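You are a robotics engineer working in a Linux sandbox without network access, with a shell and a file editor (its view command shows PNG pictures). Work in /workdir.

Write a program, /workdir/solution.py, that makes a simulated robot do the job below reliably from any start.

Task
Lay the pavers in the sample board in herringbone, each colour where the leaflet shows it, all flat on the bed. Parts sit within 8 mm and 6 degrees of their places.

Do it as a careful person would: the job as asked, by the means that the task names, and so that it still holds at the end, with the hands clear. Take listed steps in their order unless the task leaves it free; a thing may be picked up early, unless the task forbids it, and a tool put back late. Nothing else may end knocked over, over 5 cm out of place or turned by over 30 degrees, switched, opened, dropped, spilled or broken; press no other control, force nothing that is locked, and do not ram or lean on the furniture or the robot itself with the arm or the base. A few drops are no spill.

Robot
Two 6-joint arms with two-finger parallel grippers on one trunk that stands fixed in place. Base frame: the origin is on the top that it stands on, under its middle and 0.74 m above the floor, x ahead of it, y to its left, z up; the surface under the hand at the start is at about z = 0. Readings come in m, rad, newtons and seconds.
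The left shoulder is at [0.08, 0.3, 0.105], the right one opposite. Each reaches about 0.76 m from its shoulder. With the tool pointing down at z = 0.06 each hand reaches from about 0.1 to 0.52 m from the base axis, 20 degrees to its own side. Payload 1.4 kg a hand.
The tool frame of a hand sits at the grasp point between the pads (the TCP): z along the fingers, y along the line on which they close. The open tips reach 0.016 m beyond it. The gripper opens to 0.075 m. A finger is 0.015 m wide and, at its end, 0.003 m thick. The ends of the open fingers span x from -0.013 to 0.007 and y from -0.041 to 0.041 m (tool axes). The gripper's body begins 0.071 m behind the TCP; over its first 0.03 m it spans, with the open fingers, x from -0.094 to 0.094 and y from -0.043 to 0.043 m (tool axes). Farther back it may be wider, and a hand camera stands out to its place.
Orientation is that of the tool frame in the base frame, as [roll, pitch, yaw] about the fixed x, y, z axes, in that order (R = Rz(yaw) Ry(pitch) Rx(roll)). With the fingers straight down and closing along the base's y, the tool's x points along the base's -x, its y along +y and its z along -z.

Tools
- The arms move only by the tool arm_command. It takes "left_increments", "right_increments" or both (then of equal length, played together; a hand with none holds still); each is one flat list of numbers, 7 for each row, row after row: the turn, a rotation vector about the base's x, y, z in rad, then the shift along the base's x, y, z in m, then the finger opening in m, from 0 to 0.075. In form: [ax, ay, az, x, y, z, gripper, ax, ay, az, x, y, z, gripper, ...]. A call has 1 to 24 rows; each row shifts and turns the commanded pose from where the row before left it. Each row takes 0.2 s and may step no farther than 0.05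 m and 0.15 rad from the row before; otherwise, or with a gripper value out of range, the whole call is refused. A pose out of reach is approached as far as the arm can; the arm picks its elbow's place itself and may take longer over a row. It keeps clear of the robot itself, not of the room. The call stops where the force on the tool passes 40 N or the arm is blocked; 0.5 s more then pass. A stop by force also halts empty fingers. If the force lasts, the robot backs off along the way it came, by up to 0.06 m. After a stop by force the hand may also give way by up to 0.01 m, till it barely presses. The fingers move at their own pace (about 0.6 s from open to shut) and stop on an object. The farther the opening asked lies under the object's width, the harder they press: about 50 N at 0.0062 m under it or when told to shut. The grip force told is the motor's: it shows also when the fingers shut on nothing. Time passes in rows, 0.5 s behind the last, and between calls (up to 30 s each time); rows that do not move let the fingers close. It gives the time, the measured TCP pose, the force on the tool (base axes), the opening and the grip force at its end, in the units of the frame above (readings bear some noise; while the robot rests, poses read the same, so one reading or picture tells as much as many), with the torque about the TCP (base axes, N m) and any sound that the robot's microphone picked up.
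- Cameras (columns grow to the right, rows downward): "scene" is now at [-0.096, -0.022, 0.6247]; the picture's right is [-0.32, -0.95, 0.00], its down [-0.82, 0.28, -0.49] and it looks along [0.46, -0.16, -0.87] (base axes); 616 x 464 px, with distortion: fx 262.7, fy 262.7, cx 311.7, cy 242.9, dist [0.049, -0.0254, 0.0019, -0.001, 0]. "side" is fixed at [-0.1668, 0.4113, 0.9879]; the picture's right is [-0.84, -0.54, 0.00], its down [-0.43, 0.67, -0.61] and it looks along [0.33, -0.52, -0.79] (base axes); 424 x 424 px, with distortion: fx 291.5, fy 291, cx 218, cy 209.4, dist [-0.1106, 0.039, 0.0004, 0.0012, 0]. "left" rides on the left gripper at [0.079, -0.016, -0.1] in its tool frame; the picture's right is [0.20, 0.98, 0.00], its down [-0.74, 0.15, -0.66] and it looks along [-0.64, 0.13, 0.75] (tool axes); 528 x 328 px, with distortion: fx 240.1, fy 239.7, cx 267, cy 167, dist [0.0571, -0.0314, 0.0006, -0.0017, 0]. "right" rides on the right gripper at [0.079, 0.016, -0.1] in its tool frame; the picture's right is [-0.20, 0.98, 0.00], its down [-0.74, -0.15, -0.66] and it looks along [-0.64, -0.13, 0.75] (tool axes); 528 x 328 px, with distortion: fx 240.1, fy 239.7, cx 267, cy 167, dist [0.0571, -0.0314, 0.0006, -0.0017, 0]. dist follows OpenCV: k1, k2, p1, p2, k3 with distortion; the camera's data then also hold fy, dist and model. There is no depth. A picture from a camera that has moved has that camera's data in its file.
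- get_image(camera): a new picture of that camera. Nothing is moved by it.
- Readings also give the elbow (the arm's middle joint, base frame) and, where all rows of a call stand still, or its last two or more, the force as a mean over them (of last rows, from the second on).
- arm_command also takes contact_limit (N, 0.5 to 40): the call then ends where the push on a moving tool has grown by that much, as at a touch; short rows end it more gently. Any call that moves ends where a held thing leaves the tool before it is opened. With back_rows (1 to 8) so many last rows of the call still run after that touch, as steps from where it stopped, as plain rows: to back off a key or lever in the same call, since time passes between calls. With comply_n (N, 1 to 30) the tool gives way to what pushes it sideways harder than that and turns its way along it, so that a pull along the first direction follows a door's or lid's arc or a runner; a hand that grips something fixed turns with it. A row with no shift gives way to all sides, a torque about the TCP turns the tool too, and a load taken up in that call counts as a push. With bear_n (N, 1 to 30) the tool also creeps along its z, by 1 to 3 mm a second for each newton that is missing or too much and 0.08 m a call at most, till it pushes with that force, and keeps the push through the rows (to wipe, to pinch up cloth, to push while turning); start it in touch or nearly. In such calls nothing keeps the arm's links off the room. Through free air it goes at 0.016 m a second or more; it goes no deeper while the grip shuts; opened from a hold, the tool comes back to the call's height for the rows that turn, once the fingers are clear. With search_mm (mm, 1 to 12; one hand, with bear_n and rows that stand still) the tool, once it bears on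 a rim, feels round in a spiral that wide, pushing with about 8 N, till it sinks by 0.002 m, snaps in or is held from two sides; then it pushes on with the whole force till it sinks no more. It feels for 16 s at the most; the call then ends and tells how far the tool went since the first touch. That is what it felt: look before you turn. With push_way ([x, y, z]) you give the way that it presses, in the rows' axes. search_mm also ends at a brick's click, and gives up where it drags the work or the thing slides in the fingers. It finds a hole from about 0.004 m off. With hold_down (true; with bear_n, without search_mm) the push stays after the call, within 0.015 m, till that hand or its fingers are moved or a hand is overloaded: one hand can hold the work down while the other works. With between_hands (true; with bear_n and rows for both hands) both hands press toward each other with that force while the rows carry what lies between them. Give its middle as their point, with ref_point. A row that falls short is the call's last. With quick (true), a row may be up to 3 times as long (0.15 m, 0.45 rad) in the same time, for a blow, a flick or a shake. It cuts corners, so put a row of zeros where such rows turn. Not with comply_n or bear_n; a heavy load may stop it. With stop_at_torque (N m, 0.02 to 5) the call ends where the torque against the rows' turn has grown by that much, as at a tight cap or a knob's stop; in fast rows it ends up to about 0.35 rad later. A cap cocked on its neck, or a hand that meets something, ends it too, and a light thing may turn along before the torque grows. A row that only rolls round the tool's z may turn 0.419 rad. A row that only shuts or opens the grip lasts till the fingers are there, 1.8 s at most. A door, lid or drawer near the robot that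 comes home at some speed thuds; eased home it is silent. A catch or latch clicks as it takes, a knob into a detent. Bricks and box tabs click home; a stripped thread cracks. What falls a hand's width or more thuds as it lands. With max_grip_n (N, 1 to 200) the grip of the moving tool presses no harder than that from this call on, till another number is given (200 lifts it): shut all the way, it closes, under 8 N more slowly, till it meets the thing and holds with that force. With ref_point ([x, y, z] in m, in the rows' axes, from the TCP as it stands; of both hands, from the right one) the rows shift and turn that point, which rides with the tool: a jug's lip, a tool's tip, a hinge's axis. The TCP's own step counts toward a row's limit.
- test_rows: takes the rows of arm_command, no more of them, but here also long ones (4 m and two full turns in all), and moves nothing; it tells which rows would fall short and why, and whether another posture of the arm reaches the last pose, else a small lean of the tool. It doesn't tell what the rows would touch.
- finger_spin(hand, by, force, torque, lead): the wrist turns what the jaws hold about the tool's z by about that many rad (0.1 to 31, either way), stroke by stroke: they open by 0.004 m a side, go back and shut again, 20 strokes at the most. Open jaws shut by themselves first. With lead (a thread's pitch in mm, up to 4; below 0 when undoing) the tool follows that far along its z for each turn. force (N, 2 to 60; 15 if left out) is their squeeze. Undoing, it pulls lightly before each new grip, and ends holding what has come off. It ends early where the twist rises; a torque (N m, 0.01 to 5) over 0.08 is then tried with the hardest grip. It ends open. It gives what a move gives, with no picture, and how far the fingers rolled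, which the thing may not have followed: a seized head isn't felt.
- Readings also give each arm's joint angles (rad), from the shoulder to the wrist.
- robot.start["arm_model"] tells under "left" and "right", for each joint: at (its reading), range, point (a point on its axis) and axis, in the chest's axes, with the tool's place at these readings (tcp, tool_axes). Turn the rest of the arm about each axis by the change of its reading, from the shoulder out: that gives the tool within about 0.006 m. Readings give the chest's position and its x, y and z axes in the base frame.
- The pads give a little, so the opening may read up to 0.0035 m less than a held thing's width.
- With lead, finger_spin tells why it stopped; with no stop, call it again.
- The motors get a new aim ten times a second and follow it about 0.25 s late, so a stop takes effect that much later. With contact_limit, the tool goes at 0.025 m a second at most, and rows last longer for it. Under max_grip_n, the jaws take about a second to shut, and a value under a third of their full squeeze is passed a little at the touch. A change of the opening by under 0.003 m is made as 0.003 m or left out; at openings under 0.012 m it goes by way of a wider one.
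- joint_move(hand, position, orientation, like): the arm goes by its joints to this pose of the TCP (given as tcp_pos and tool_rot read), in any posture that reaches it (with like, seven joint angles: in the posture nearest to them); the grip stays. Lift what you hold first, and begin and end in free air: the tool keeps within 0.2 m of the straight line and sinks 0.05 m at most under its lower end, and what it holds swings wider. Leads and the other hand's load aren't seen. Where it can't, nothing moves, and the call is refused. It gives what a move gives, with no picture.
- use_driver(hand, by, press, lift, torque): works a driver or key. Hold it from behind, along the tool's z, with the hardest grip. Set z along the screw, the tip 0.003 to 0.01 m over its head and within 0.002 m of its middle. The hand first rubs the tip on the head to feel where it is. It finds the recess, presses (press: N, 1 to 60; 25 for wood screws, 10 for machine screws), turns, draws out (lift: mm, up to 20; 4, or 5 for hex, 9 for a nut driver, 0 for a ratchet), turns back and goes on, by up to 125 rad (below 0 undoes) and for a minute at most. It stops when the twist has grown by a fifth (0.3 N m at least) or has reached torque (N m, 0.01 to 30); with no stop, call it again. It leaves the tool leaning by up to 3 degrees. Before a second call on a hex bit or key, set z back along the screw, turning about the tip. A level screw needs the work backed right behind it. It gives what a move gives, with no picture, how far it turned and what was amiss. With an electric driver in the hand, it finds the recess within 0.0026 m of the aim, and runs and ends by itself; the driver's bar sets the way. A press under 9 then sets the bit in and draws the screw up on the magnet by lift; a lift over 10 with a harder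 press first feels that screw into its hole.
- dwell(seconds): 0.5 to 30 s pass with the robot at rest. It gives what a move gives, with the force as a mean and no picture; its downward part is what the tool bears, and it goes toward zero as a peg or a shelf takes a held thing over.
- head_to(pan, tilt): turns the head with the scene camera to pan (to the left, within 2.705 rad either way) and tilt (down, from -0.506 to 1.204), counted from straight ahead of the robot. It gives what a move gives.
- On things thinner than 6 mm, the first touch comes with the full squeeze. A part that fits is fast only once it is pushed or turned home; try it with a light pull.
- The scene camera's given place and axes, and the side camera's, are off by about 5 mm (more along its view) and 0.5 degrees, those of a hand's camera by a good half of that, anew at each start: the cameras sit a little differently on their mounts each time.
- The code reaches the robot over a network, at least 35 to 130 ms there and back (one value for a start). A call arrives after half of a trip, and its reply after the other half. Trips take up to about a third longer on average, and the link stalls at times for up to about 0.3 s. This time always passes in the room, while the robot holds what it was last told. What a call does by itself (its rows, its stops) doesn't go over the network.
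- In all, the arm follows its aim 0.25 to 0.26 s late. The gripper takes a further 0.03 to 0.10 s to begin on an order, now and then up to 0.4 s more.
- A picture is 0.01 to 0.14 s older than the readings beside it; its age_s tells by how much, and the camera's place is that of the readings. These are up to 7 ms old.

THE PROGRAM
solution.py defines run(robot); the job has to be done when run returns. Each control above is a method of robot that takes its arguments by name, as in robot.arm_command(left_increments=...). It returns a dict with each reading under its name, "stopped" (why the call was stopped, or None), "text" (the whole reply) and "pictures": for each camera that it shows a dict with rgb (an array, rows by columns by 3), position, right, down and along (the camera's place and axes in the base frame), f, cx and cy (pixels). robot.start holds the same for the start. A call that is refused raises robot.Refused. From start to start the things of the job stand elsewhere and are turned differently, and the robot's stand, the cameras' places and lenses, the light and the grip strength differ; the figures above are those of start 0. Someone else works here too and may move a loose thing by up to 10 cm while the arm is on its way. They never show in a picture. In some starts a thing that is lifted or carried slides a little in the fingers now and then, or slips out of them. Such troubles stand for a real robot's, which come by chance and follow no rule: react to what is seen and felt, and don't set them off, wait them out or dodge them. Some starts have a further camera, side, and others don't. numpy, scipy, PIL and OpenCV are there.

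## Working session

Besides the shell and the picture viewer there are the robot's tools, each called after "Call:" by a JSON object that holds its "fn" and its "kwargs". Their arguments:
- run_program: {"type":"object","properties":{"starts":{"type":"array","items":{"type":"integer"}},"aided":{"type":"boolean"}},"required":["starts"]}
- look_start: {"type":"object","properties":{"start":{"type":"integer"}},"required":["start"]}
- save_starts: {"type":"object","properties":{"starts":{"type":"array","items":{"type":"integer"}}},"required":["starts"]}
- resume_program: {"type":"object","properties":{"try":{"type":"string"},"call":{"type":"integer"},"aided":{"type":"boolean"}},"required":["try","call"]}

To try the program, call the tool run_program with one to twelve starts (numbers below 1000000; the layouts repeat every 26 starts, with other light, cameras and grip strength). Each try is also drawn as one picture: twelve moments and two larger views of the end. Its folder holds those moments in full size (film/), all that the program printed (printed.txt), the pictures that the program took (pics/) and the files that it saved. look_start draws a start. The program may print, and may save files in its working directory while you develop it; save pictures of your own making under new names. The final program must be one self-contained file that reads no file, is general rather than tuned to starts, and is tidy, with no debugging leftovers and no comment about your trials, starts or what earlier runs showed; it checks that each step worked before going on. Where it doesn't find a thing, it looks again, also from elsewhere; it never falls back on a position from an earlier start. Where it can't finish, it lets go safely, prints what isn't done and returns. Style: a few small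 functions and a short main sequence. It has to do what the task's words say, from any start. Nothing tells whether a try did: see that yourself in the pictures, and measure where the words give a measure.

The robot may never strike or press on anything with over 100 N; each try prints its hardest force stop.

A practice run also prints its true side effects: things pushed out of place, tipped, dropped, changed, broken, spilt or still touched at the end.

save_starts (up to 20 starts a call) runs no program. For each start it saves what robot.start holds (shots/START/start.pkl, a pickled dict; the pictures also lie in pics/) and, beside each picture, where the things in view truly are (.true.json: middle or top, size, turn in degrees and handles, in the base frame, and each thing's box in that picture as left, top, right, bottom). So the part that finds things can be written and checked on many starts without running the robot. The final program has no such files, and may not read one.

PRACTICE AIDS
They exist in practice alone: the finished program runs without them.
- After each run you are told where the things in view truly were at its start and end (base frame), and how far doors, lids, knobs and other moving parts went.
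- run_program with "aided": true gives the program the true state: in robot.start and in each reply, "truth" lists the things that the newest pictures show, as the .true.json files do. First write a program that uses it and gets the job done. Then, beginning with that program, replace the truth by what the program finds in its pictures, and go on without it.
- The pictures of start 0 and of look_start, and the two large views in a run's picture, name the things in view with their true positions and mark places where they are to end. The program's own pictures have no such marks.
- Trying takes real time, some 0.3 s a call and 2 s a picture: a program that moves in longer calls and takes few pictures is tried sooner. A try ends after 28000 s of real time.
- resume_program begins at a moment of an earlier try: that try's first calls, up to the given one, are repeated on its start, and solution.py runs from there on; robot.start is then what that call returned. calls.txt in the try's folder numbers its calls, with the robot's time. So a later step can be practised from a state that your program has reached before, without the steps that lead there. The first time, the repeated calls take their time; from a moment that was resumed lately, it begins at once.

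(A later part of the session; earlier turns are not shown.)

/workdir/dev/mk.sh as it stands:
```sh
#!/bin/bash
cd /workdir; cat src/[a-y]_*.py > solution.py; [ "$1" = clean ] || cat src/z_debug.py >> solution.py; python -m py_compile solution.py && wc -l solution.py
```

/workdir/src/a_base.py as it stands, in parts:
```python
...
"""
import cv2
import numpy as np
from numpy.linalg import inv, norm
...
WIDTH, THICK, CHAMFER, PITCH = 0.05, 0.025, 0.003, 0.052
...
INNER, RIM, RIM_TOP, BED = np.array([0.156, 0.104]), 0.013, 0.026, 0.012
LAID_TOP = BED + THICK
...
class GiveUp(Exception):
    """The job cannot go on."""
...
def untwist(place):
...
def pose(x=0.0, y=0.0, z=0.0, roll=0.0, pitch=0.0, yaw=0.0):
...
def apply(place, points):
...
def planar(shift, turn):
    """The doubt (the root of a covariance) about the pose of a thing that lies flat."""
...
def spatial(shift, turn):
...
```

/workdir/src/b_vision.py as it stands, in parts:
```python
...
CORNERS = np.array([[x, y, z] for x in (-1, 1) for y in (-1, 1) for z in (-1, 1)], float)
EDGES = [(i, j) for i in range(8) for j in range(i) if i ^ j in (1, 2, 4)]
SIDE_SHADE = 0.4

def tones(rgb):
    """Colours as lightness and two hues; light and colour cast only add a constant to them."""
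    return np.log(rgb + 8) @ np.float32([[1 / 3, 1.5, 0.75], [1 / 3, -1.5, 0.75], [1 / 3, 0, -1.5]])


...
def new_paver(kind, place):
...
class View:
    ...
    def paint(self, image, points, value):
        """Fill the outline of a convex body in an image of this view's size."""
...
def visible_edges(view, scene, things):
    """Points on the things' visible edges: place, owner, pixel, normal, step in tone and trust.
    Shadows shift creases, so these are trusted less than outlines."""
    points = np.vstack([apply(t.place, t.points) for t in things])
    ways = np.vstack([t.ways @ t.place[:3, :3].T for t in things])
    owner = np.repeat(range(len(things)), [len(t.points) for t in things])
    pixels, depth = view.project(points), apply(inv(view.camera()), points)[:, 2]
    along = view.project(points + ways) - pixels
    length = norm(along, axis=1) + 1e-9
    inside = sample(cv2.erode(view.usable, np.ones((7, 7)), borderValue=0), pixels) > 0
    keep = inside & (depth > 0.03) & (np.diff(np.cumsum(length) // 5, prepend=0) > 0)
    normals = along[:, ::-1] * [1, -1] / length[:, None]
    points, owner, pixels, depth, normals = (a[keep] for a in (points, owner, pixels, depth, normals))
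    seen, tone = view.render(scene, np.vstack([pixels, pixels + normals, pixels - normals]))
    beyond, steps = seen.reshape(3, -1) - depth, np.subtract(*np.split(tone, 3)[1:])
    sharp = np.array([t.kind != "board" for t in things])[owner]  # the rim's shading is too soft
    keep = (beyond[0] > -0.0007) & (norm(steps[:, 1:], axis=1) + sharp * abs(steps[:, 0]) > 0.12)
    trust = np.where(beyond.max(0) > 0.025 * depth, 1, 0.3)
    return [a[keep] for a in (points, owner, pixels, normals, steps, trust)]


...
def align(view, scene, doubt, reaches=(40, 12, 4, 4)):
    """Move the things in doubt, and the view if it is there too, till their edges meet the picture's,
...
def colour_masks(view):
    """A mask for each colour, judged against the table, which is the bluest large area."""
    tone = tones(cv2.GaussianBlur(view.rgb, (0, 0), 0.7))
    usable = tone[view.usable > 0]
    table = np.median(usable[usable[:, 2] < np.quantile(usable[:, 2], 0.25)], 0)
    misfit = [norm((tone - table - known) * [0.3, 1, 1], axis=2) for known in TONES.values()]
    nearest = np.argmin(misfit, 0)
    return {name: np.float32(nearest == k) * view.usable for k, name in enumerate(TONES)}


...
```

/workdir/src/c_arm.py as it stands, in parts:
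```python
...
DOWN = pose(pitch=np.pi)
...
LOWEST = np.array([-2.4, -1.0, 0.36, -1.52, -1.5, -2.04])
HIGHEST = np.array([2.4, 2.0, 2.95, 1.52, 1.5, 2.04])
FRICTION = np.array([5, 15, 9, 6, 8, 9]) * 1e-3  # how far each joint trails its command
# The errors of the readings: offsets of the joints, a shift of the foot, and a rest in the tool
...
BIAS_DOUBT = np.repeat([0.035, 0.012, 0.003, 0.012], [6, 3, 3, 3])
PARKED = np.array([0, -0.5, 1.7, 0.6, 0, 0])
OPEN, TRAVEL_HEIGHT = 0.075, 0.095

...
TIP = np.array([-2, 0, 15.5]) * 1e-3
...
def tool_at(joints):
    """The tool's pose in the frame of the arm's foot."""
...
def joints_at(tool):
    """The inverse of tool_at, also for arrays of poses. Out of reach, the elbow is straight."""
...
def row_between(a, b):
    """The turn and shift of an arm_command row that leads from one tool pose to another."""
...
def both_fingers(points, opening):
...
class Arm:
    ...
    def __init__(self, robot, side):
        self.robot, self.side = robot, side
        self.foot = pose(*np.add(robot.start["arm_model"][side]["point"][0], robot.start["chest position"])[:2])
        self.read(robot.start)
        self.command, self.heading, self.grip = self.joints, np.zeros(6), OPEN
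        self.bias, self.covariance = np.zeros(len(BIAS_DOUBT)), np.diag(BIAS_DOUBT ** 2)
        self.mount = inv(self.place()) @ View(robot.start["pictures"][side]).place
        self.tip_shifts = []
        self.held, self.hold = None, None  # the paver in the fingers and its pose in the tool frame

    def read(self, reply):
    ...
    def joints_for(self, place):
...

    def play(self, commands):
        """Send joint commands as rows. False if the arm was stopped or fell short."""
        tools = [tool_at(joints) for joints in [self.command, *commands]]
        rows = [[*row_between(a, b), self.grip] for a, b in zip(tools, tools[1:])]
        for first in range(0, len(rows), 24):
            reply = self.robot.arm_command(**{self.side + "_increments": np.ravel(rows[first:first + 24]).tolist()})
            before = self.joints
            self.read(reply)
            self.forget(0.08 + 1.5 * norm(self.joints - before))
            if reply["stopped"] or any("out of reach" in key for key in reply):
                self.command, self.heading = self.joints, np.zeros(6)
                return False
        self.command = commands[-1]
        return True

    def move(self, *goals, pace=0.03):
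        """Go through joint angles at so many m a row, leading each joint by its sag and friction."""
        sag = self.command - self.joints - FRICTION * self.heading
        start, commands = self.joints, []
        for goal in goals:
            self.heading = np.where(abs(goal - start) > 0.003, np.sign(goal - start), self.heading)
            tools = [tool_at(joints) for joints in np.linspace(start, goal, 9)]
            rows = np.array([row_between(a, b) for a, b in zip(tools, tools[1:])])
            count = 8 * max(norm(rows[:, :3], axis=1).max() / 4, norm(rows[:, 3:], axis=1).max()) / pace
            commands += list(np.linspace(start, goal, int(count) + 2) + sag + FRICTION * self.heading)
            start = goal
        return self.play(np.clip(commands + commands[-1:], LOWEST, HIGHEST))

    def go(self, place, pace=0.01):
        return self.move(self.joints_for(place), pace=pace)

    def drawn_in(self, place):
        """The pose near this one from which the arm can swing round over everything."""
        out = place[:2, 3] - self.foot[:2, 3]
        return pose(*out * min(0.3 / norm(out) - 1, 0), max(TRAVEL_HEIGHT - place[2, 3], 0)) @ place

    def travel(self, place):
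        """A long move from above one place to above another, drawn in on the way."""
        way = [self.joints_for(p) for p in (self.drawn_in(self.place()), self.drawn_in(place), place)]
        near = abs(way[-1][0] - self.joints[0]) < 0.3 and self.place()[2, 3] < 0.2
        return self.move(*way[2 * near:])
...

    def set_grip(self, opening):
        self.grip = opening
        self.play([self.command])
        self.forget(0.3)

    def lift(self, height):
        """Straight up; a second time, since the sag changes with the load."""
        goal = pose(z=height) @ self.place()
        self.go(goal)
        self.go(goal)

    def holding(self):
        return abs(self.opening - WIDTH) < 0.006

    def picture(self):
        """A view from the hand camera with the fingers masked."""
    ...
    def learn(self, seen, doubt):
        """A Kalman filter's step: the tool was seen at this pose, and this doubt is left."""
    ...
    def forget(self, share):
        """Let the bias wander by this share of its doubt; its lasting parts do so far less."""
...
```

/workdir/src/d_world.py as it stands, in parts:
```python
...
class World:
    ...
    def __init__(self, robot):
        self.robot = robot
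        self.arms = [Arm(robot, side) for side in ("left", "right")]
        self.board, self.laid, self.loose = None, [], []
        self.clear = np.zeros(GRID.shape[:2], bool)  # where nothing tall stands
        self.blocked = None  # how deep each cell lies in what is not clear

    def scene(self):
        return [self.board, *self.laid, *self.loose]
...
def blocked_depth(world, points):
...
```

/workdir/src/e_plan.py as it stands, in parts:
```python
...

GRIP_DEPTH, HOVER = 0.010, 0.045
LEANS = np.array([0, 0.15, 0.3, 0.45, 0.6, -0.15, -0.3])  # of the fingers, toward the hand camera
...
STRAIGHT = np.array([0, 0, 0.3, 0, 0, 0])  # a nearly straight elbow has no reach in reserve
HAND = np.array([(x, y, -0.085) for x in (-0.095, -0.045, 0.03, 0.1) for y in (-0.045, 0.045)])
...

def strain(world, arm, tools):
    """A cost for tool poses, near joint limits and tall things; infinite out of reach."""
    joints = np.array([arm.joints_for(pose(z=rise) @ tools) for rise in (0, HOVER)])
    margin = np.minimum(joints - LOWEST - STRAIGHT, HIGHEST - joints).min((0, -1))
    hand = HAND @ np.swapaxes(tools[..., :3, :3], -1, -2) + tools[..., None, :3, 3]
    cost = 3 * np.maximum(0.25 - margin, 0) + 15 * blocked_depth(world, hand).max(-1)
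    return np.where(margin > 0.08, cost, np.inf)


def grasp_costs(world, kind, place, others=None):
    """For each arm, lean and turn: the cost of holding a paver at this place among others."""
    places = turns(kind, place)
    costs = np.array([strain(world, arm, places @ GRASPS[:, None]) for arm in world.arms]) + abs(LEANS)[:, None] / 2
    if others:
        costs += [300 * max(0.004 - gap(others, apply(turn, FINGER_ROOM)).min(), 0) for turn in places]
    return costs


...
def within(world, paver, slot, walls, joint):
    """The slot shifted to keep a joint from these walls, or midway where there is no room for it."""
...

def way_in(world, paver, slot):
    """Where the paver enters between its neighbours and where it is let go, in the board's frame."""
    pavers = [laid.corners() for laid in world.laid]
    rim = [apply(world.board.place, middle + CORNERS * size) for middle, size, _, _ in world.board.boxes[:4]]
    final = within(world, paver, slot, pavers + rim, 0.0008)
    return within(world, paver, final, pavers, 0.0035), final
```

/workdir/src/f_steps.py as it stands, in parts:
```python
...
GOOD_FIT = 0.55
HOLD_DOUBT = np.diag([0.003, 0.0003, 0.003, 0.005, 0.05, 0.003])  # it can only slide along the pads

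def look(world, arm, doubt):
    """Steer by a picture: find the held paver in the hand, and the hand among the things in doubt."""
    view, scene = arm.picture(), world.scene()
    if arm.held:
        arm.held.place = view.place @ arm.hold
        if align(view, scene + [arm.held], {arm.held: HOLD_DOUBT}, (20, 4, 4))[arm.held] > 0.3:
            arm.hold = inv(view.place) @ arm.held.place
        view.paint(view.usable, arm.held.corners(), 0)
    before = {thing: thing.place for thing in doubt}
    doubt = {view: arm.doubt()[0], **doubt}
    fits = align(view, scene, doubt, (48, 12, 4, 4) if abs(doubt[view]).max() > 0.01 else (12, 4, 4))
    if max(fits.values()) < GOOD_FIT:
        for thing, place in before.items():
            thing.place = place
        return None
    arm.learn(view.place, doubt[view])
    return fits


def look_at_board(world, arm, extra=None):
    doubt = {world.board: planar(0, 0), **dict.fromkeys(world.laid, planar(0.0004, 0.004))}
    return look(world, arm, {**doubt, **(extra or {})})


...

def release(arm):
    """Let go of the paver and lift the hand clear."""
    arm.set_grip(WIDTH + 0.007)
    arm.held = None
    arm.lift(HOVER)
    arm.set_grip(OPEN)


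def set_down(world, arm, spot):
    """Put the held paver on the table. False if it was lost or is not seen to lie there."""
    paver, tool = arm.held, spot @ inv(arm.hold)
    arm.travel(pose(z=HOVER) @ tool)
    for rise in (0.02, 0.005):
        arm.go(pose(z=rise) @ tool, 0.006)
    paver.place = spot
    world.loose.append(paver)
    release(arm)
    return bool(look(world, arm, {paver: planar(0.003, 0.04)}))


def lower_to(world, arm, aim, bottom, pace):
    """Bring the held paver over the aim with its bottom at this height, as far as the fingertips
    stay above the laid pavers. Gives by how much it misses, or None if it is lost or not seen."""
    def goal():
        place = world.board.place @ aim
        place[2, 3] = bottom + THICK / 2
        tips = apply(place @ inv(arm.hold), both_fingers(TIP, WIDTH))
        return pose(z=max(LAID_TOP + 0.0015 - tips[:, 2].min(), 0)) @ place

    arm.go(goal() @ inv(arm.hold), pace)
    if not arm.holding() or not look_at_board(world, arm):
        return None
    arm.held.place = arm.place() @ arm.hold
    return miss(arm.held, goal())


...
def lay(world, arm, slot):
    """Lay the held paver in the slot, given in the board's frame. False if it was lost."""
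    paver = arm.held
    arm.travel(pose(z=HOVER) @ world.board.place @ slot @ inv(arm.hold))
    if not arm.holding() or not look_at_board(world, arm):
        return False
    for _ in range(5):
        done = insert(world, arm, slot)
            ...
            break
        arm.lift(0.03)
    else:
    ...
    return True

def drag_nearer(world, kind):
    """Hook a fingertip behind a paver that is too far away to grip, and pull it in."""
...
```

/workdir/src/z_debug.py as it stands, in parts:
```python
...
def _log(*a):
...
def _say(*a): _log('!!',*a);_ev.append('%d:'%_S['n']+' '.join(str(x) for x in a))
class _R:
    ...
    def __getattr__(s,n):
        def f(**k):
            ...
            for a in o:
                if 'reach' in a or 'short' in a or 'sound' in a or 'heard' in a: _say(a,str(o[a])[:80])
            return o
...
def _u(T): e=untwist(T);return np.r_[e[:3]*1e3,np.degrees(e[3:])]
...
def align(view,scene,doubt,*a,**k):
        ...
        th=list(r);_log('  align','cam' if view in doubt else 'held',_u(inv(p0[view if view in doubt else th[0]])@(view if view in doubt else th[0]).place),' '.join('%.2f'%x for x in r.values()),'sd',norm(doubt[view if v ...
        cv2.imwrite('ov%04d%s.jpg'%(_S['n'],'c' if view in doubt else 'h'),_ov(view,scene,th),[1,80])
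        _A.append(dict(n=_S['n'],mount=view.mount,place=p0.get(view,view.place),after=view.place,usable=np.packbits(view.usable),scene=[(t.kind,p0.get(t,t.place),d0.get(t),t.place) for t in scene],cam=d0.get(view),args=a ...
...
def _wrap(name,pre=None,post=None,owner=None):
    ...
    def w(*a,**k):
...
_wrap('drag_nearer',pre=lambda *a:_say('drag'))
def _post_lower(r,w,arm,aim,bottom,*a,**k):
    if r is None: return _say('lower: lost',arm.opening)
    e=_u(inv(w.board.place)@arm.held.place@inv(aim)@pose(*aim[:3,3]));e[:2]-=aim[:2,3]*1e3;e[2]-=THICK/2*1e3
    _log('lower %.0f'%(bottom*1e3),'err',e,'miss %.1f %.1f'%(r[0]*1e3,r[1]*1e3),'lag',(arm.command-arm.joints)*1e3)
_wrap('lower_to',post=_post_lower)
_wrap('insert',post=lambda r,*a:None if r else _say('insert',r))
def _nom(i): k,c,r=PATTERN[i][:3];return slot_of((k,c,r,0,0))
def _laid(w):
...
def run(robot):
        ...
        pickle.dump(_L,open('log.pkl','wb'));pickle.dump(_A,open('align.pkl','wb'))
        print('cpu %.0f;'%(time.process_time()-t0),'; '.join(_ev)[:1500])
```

```bash
cd /workdir && cat > dev/v14.py <<'EOF'
exec(open('dev/lib.py').read())
rng=np.random.default_rng(0)
for r0,z0 in((.3,.11),(.3,.13),(.27,.13)):
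  S=joints_at(pose(r0+.044,0,z0)@DOWN) if 0 else joints_at(pose(r0,0,z0)@DOWN);print(np.round(S,2).tolist());out=[];bul=[]
  P=new_paver('red',np.eye(4))
  for i in range(1500):
    r=rng.uniform(.11,.66);G=GRASPS[rng.integers(len(GRASPS))];T=pose(r,0,THICK/2+.05,yaw=rng.uniform(-np.pi,np.pi))@G
    q=joints_at(T)
    if (np.minimum(q-LOWEST-STRAIGHT,HIGHEST-q)<.08).any(): continue
    s=np.r_[q[0],S[1:5],q[5]];zs=[apply(tool_at(j)@inv(G),CORNERS*P.half)[:,2].min() for j in np.linspace(q,s,15)];out.append((min(zs),r))
  out=np.array(out);print(len(out),np.quantile(out[:,0],[0,.01,.1,.5])*1e3,out[out[:,0].argmin()]*1e3)
EOF
python dev/v14.py
```

```text
[0.0, 0.28, 1.57, 1.3, -0.0, 0.0]
539 [ 39.9  40.6  48.2  50.0] [ 39.9 192.2]
[0.0, 0.28, 1.49, 1.38, -0.0, 0.0]
545 [ 46.4  47.1  50.0  50.0] [ 46.4 132.9]
[0.0, 0.16, 1.63, 1.35, -0.0, 0.0]
533 [ 46.8  47.5  50.0  50.0] [ 46.8 156.7]
```

```bash
cd /workdir && cat > dev/ed.py <<'EOF'
def sub(f,a,b):
    f='/workdir/src/'+f;s=open(f).read();assert s.count(a)>=1,(f,a);open(f,'w').write(s.replace(a,b,1))
def cut(f,a,b,new):
    """replace from a up to (not incl.) b; b=None: to the end"""
    f='/workdir/src/'+f;s=open(f).read();i=s.index(a);j=s.index(b,i+1) if b else len(s);open(f,'w').write(s[:i]+new+s[j:])
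EOF
python - <<'EOF'
exec(open('dev/ed.py').read())
f='a_base.py'
sub(f,'import cv2\n','from itertools import product\n\nimport cv2\n')
f='b_vision.py'
cut(f,'TONES =','CORNERS','''TONES = {"table": (0, 0, 0), "sand": (0.02, 0.41, 0.79), "wood": (-0.04, 0.66, 1.27),
         "green": (-0.2, -0.49, 0.45), "red": (-0.13, 1.19, 1.12), "dark": (-0.13, 0.24, 0.31),
         "buff": (0.06, 0.51, 1.09), "white": (0.28, 0.24, 0.35)}
''')
sub(f,'SIDE_SHADE = 0.4','SIDE_SHADE = 0.16')
sub(f,'[[1 / 3, 1.5, 0.75], [1 / 3, -1.5, 0.75], [1 / 3, 0, -1.5]]','[[0.133, 1.5, 0.75], [0.133, -1.5, 0.75], [0.133, 0, -1.5]]')
sub(f,'sharp * abs(steps[:, 0]) > 0.12','sharp * abs(steps[:, 0]) > 0.06')
sub(f,'* [0.3, 1, 1]','* [0.75, 1, 1]')
f='c_arm.py'
sub(f,'FRICTION = np.array([5, 15, 9, 6, 8, 9]) * 1e-3  # how far each joint trails its command','FRICTION = np.array([6, 17, 12, 10, 10, 10]) * 1e-3  # about how far each joint trails its command\nTOLERANCE = np.array([12, 12, 6, 0.6, 0.6, 1.5]) * 1e-3  # of the fingertips\' turn and shift')
sub(f,'''PARKED = np.array([0, -0.5, 1.7, 0.6, 0, 0])
OPEN, TRAVEL_HEIGHT = 0.075, 0.095''','''PARKED, DRAWN_IN = np.array([0, -0.5, 1.7, 0.6, 0, 0]), np.array([0, 0.24, 1.54, 1.36, 0, 0])
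OPEN = 0.075''')
sub(f,'''        self.command, self.heading, self.grip = self.joints, np.zeros(6), OPEN
''','''        self.command, self.grip = self.joints, OPEN
        self.sag, self.friction, self.heading = np.zeros(6), FRICTION, np.zeros(6)
''')
cut(f,'    def play(','    def set_grip','''    def play(self, commands):
        """Send joint commands as rows. False if the arm was stopped or fell short."""
        tools, before = [tool_at(joints) for joints in [self.command, *commands]], self.joints
        rows = [[*row_between(a, b), self.grip] for a, b in zip(tools, tools[1:])]
        for first in range(0, len(rows), 24):
            reply = self.robot.arm_command(**{self.side + "_increments": np.ravel(rows[first:first + 24]).tolist()})
            done = not reply["stopped"] and not any("out of reach" in key for key in reply)
            if not done:
                break
        self.read(reply)
        self.forget(0.08 + 1.5 * norm(self.joints - before))
        self.command = commands[-1] if done else self.joints
        if done:
            self.note_lag(self.joints - before)
        return done

    def note_lag(self, step):
        """Learn each joint's sag and friction from how far it trails its command after this step."""
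        lag, moved = self.command - self.joints - self.sag, abs(step) > 0.005
        way = np.where(moved, np.sign(step), np.sign(lag) * (abs(lag) > self.friction))
        turned = (way * self.heading < 0) & (norm(step) < 0.4)
        self.friction = np.clip(self.friction + 0.4 * turned * (way * lag - self.friction), FRICTION / 2, 2 * FRICTION)
        self.sag += abs(way) * lag - way * self.friction
        self.heading = np.where(moved, way, self.heading)

    def move(self, goal, pace=0.035):
        """Go to these joint angles at so many m a row, leading each joint by its sag and friction."""
        way = np.sign(goal - self.joints) * (abs(goal - self.joints) > 1e-4)
        lead = np.where(way == 0, self.command - self.joints, self.sag + way * self.friction)
        tools = [tool_at(joints) for joints in np.linspace(self.joints, goal, 9)]
        rows = np.array([row_between(a, b) for a, b in zip(tools, tools[1:])])
        count = 8 * max(norm(rows[:, :3], axis=1).max() / 4, norm(rows[:, 3:], axis=1).max()) / pace
        commands = np.linspace(self.joints, goal, int(count) + 2) + lead
        return self.play(np.clip([*commands, commands[-1]], LOWEST, HIGHEST))

    def go(self, place, pace=0.01):
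        """A short move. Joints that would add more scatter than they mend stay as they are."""
        goal, tips = self.joints_for(place), self.place() @ pose(*TIP)
        if (goal < LOWEST + 0.02).any() or (goal > HIGHEST - 0.02).any():
            return False
        effect = np.array([row_between(tips, self.place(step) @ pose(*TIP)) / TOLERANCE
                           for step in np.eye(6, len(self.bias)) * 1e-4]).T / 1e-4
        wanted, options = effect @ (goal - self.joints), []
        for used in product((0, 1), repeat=6):
            step = np.linalg.lstsq(effect * used, wanted, rcond=1e-6)[0] * used
            scatter = np.where(step * self.heading < 0, 0.3 * self.friction, 0.001) * used
            options.append((norm(effect @ step - wanted) ** 2 + norm(effect * scatter) ** 2, step))
        return self.move(self.joints + min(options, key=lambda option: option[0])[1], pace)

    def drawn_in(self, joints):
        """The posture near this one in which the arm swings round clear of everything."""
        inward = -np.sign(self.foot[1, 3])
        return np.r_[inward * min(inward * joints[0], 0.85), DRAWN_IN[1:5], joints[5]]

    def travel(self, goal):
        """A long move to these joint angles, from above one place to above another."""
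        for joints in (self.drawn_in(self.joints), self.drawn_in(goal), goal):
            if not self.move(joints) and not self.move(joints):
                return False
        return True

    def park(self, posture=PARKED, outward=0):
        """Raise the arm out of the way."""
        goal = posture + np.eye(6)[0] * outward * np.sign(self.foot[1, 3])
        if self.place()[2, 3] < 0.2:
            self.move(self.drawn_in(self.joints))
        if abs(self.joints - goal).max() > 0.15:
            self.move(goal)

''')
f='d_world.py'
sub(f,'''        self.blocked = None  # how deep each cell lies in what is not clear
''','''        self.blocked = None  # how deep each cell lies in what is not clear
        self.setbacks = []  # tool poses at which something went wrong
''')
f='e_plan.py'
sub(f,'GRIP_DEPTH, HOVER = 0.010, 0.045','GRIP_DEPTH, HOVER = 0.009, 0.05')
cut(f,'def strain','def grasp_costs','''def post_room(world, tools):
    """The room between the gripper's body and the robot's own posts: the neck and the arms' feet."""
    feet = [np.zeros(2)] + [arm.foot[:2, 3] for arm in world.arms]
    posts = np.array([(*foot, z) for foot in feet for z in np.arange(0, 0.16, 0.03)])
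    local = (posts - tools[..., None, :3, 3]) @ tools[..., :3, :3]
    return norm(np.maximum(abs(local - [0, 0, -0.135]) - [0.097, 0.045, 0.065], 0), axis=-1).min(-1)


def strain(world, arm, tools):
    """A cost for tool poses, near joint limits and tall things; infinite out of reach."""
    joints = np.array([arm.joints_for(pose(z=rise) @ tools) for rise in (0, HOVER)])
    margin = np.minimum(joints - LOWEST - STRAIGHT, HIGHEST - joints).min((0, -1))
    hand = HAND @ np.swapaxes(tools[..., :3, :3], -1, -2) + tools[..., None, :3, 3]
    room = post_room(world, tools)
    cost = 3 * np.maximum(0.25 - margin, 0) + 15 * blocked_depth(world, hand).max(-1) + 30 * np.maximum(0.09 - room, 0)
    for setback in world.setbacks:
        cost += norm(hand - apply(setback, HAND), axis=-1).max(-1) < 0.03
    return np.where((margin > 0.08) & (room > 0.05), cost, np.inf)


''')
cut(f,'def way_in',None,'''def way_in(world, paver, slot):
    """Where the paver passes the tops of the laid ones, where it passes the rim, and where it is let go."""
    pavers = [laid.corners() for laid in world.laid]
    rim = [apply(world.board.place, middle + CORNERS * size) for middle, size, _, _ in world.board.boxes[:4]]
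    final = within(world, paver, slot, pavers + rim, 0.0008)
    past_rim = within(world, paver, within(world, paver, final, rim, 0.003), pavers + rim, 0.0002)
    return [world.board.place @ aim for aim in (within(world, paver, past_rim, pavers, 0.003), past_rim, final)]


''')
f='f_steps.py'
cut(f,'def look(','def look_at_board','''def find_hold(world, arm, view):
    """The held paver stays where it was in the hand unless the picture clearly shows that it slid."""
    paver, scene = arm.held, world.scene() + [arm.held]
    paver.place = view.place @ arm.hold
    still = align(view, scene, {paver: planar(0, 0)}, (4,))[paver]
    if align(view, scene, {paver: HOLD_DOUBT}, (20, 4, 4))[paver] > still + 0.15:
        arm.hold = inv(view.place) @ paver.place
    view.paint(view.usable, apply(view.place @ arm.hold, CORNERS * paver.half), 0)


def look(world, arm, doubt):
    """Steer by a picture: find the held paver in the hand, and the hand among the things in doubt."""
    view, before = arm.picture(), {thing: thing.place for thing in doubt}
    if arm.held:
        find_hold(world, arm, view)
    doubt = {view: arm.doubt()[0], **doubt}
    fits = align(view, world.scene(), doubt, (48, 12, 4, 4) if abs(doubt[view]).max() > 0.01 else (12, 4, 4))
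    found = max(fits.values()) > GOOD_FIT
    if found:
        arm.learn(view.place, doubt[view])
    else:
        for thing, place in before.items():
            thing.place = place
    if arm.held:
        arm.held.place = arm.place() @ arm.hold
    return fits if found else None


''')
cut(f,'def look_at_board','def release','''def look_at_board(world, arm, shift=0.0004):
    return look(world, arm, {world.board: planar(0, 0), **dict.fromkeys(world.laid, planar(shift, 10 * shift))})


def miss(paver, goal):
    """How far the paver's lower corners are from those of the goal, seen from above."""
    corners = CORNERS[::2] * paver.half
    return abs(apply(paver.place, corners) - apply(goal, corners))[:, :2].max()


def reach_down(world, arm, paver, grasp):
    """Bring the open fingers round the paver, steering by it. False if that fails."""
    if not arm.travel(arm.joints_for(pose(z=HOVER) @ paver.place @ grasp)):
        return False
    if not look(world, arm, {paver: planar(0.01, 0.06)}):
        return False
    for rise, near in ((0.02, 0.005), (0, 0.0015)):
        for _ in range(4):
            if not arm.go(pose(z=rise) @ paver.place @ grasp, 0.008):
                return False
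            if not look(world, arm, {paver: planar(0.001, 0.02)}):
                return False
            error = untwist(inv(paver.place) @ pose(z=-rise) @ arm.place() @ pose(*TIP) @ inv(grasp @ pose(*TIP)))
            if (abs(error) < [0.003, 0.004, near, 0.04, 0.04, 0.06]).all():
                break
    return True


def pick(world, arm, paver, grasp):
    """Grip the paver by its top edge and lift it. False if it is not there or does not come."""
    for other in world.arms:
        if other is not arm:
            other.park(outward=0.5)
    arm.grip = OPEN
    if not reach_down(world, arm, paver, grasp):
        arm.lift()
        return False
    arm.set_grip(0)
    along, _, depth, _, pitch, _ = untwist(inv(grasp) @ inv(paver.place) @ arm.place())
    arm.hold = inv(grasp @ pose(along, 0, depth, pitch=pitch))
    arm.lift()
    if not arm.holding():
        arm.set_grip(OPEN)
        return False
    world.loose.remove(paver)
    view = arm.picture()
    paver.place = view.place @ arm.hold
    align(view, world.scene() + [paver], {paver: HOLD_DOUBT + spatial(0.001, 0.01)}, (20, 4, 4))
    arm.held, arm.hold = paver, inv(view.place) @ paver.place
    return True


''')
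sub(f,'''    arm.held = None
    arm.lift(HOVER)''','''    arm.held = None
    arm.lift()''')
sub(f,'arm.travel(pose(z=HOVER) @ tool)','arm.travel(arm.joints_for(pose(z=HOVER) @ tool))')
cut(f,'def lower_to','def drag_nearer','''def bottom(paver):
    return paver.corners()[:, 2].min()


def lower_to(world, arm, aim, height, pace=0.002):
    """Move the held paver over the aim, with its bottom at this height. False if it is lost or not seen."""
    arm.go(pose(z=height + THICK / 2 - aim[2, 3]) @ aim @ inv(arm.hold), pace)
    return arm.holding() and bool(look_at_board(world, arm))


def insert(world, arm, slot):
    """One try at lowering the held paver into its slot. True once it is in, None if it is lost.
    It is steered to its aim just above the laid pavers, above the rim, and as deep as the fingers allow."""
    paver = arm.held
    for stage, gate in enumerate((LAID_TOP + 0.004, RIM_TOP + 0.003, BED + 0.002)):
        waits = 0
        while waits < 4:
            tips = apply(inv(arm.hold), both_fingers(TIP, WIDTH))[..., 2].min() + THICK / 2
            aim, was = way_in(world, paver, slot)[stage], bottom(paver)
            floor = max(gate, LAID_TOP + 0.0005 - tips) if stage else gate
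            if was < floor + 0.002 and miss(paver, aim) < 0.001:
                break
            height = max(floor, was - 0.005) if stage else max(floor, (was + floor) / 2 - 0.003)
            if not lower_to(world, arm, aim, min(height, was + 0.003 * (stage == 0))):
                return None
            waits += bottom(paver) > was - 0.001
        if bottom(paver) > floor + 0.003:
            return False
    return True


def lay(world, arm, slot):
    """Lay the held paver in the slot, given in the board's frame. False if it was lost."""
    paver = arm.held
    arm.travel(arm.joints_for(pose(z=HOVER) @ world.board.place @ slot @ inv(arm.hold)))
    if not arm.holding() or not look_at_board(world, arm, 0.0015):
        return False
    for _ in range(5):
        done = insert(world, arm, slot)
        if done is None:
            return False
        if done:
            break
        arm.lift()
    else:
        raise GiveUp("a paver does not go into its place")
    paver.place = pose(*paver.place[:2, 3], BED + THICK / 2, yaw=np.arctan2(paver.place[1, 0], paver.place[0, 0]))
    world.laid.append(paver)
    release(arm)
    look_at_board(world, arm, 0.0015)
    return True


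''')
sub(f,'arm.lift(0.03)','arm.lift()')
f='c_arm.py'
cut(f,'    def lift(','    def holding','''    def lift(self):
        """Straight up, till the fingertips hover; a second time, since the sag changes with the load."""
        goal = pose(z=max(HOVER + THICK - apply(self.place(), TIP)[2], 0.01)) @ self.place()
        for _ in range(2):
            self.move(np.clip(self.joints_for(goal), LOWEST, HIGHEST), 0.01)

''')
sub(f,'OPEN = 0.075','OPEN, HOVER = 0.075, 0.05')
sub('e_plan.py','GRIP_DEPTH, HOVER = 0.009, 0.05','GRIP_DEPTH = 0.009')
f='z_debug.py'
cut(f,'def _post_lower',"_wrap('lower_to'",'''def _post_lower(r,w,arm,aim,bottom,*a,**k):
    if not r: return _say('lower: lost',arm.opening)
    B=w.board.place;M=inv(B)@arm.held.place;A=inv(B)@aim;e=_u(M@inv(A));e[:2]=(M-A)[:2,3]*1e3;e[2]=(M[2,3]-THICK/2)*1e3
    _log('lower %.0f'%(bottom*1e3),'err',e,'miss %.1f'%(miss(arm.held,aim)*1e3),'aim',A[:2,3]*1e3,'lag',np.round((arm.command-arm.joints)*1e3).astype(int).tolist())
_h={}
_wrap('find_hold',pre=lambda w,arm,v:_h.update(h=arm.hold),post=lambda r,w,arm,v:None if arm.hold is _h['h'] else _say('slid',_u(inv(_h['h'])@arm.hold)))
''')
sub(f,"cv2.imwrite('ov%04d%s.jpg'","if a!=((4,),): cv2.imwrite('ov%04d%s.jpg'")
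sub(f,"'; '.join(_ev)[:1500]","'; '.join(e[:70] for e in _ev)[:900]")
EOF
sed -i "s/if 'reach' in a or 'short' in a or 'sound' in a or 'heard' in a: _say(a,str(o\[a\])\[:80\])/if 'reach' in a or 'short' in a or 'sound' in a or 'heard' in a: _say(a[:10],str(o[a])[:120])/" src/z_debug.py
dev/mk.sh; cat dev/u1.py; python dev/u1.py 2>&1 | tail -12
```

```text
1038 solution.py
exec(open('dev/lib.py').read())
E=[]
for s in range(int(sys.argv[1]),int(sys.argv[2])):
    d=start(s);v=View(d['pictures']['scene']);m=colour_masks(v);b,q=find_board(v,m);ps=[p for p,q in find_pavers(v,m) if q>.68];T=truth(s)
    tp=np.array([t['centre'][:2] for t in T if 'paver' in t['name']]);D=lambda:np.array([norm(tp-p.place[:2,3],axis=1).min() for p in ps])*1e3
    d0=D();th=ps+([b] if b else []);c0=v.place
    align(v,th,{v:spatial(.005,.01),**{t:planar(.05,.1) for t in th}},(4,4,4));d1=D()
    print(s,'%.2f'%q,b and (untwist(inv(true_board(T))@b.place)[[0,1,5]]*1e3),len(ps),'%.0f %.0f -> %.0f %.0f'%(d0.mean(),d0.max(),d1.mean(),d1.max()));E.append([d0.mean(),d0.max(),d1.mean(),d1.max()])
print(np.mean(E,0),np.max(E,0))
Traceback (most recent call last):
  File "/workdir/dev/u1.py", line 3, in <module>
    for s in range(int(sys.argv[1]),int(sys.argv[2])):
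                       ~~~~~~~~^^^
IndexError: list index out of range
```

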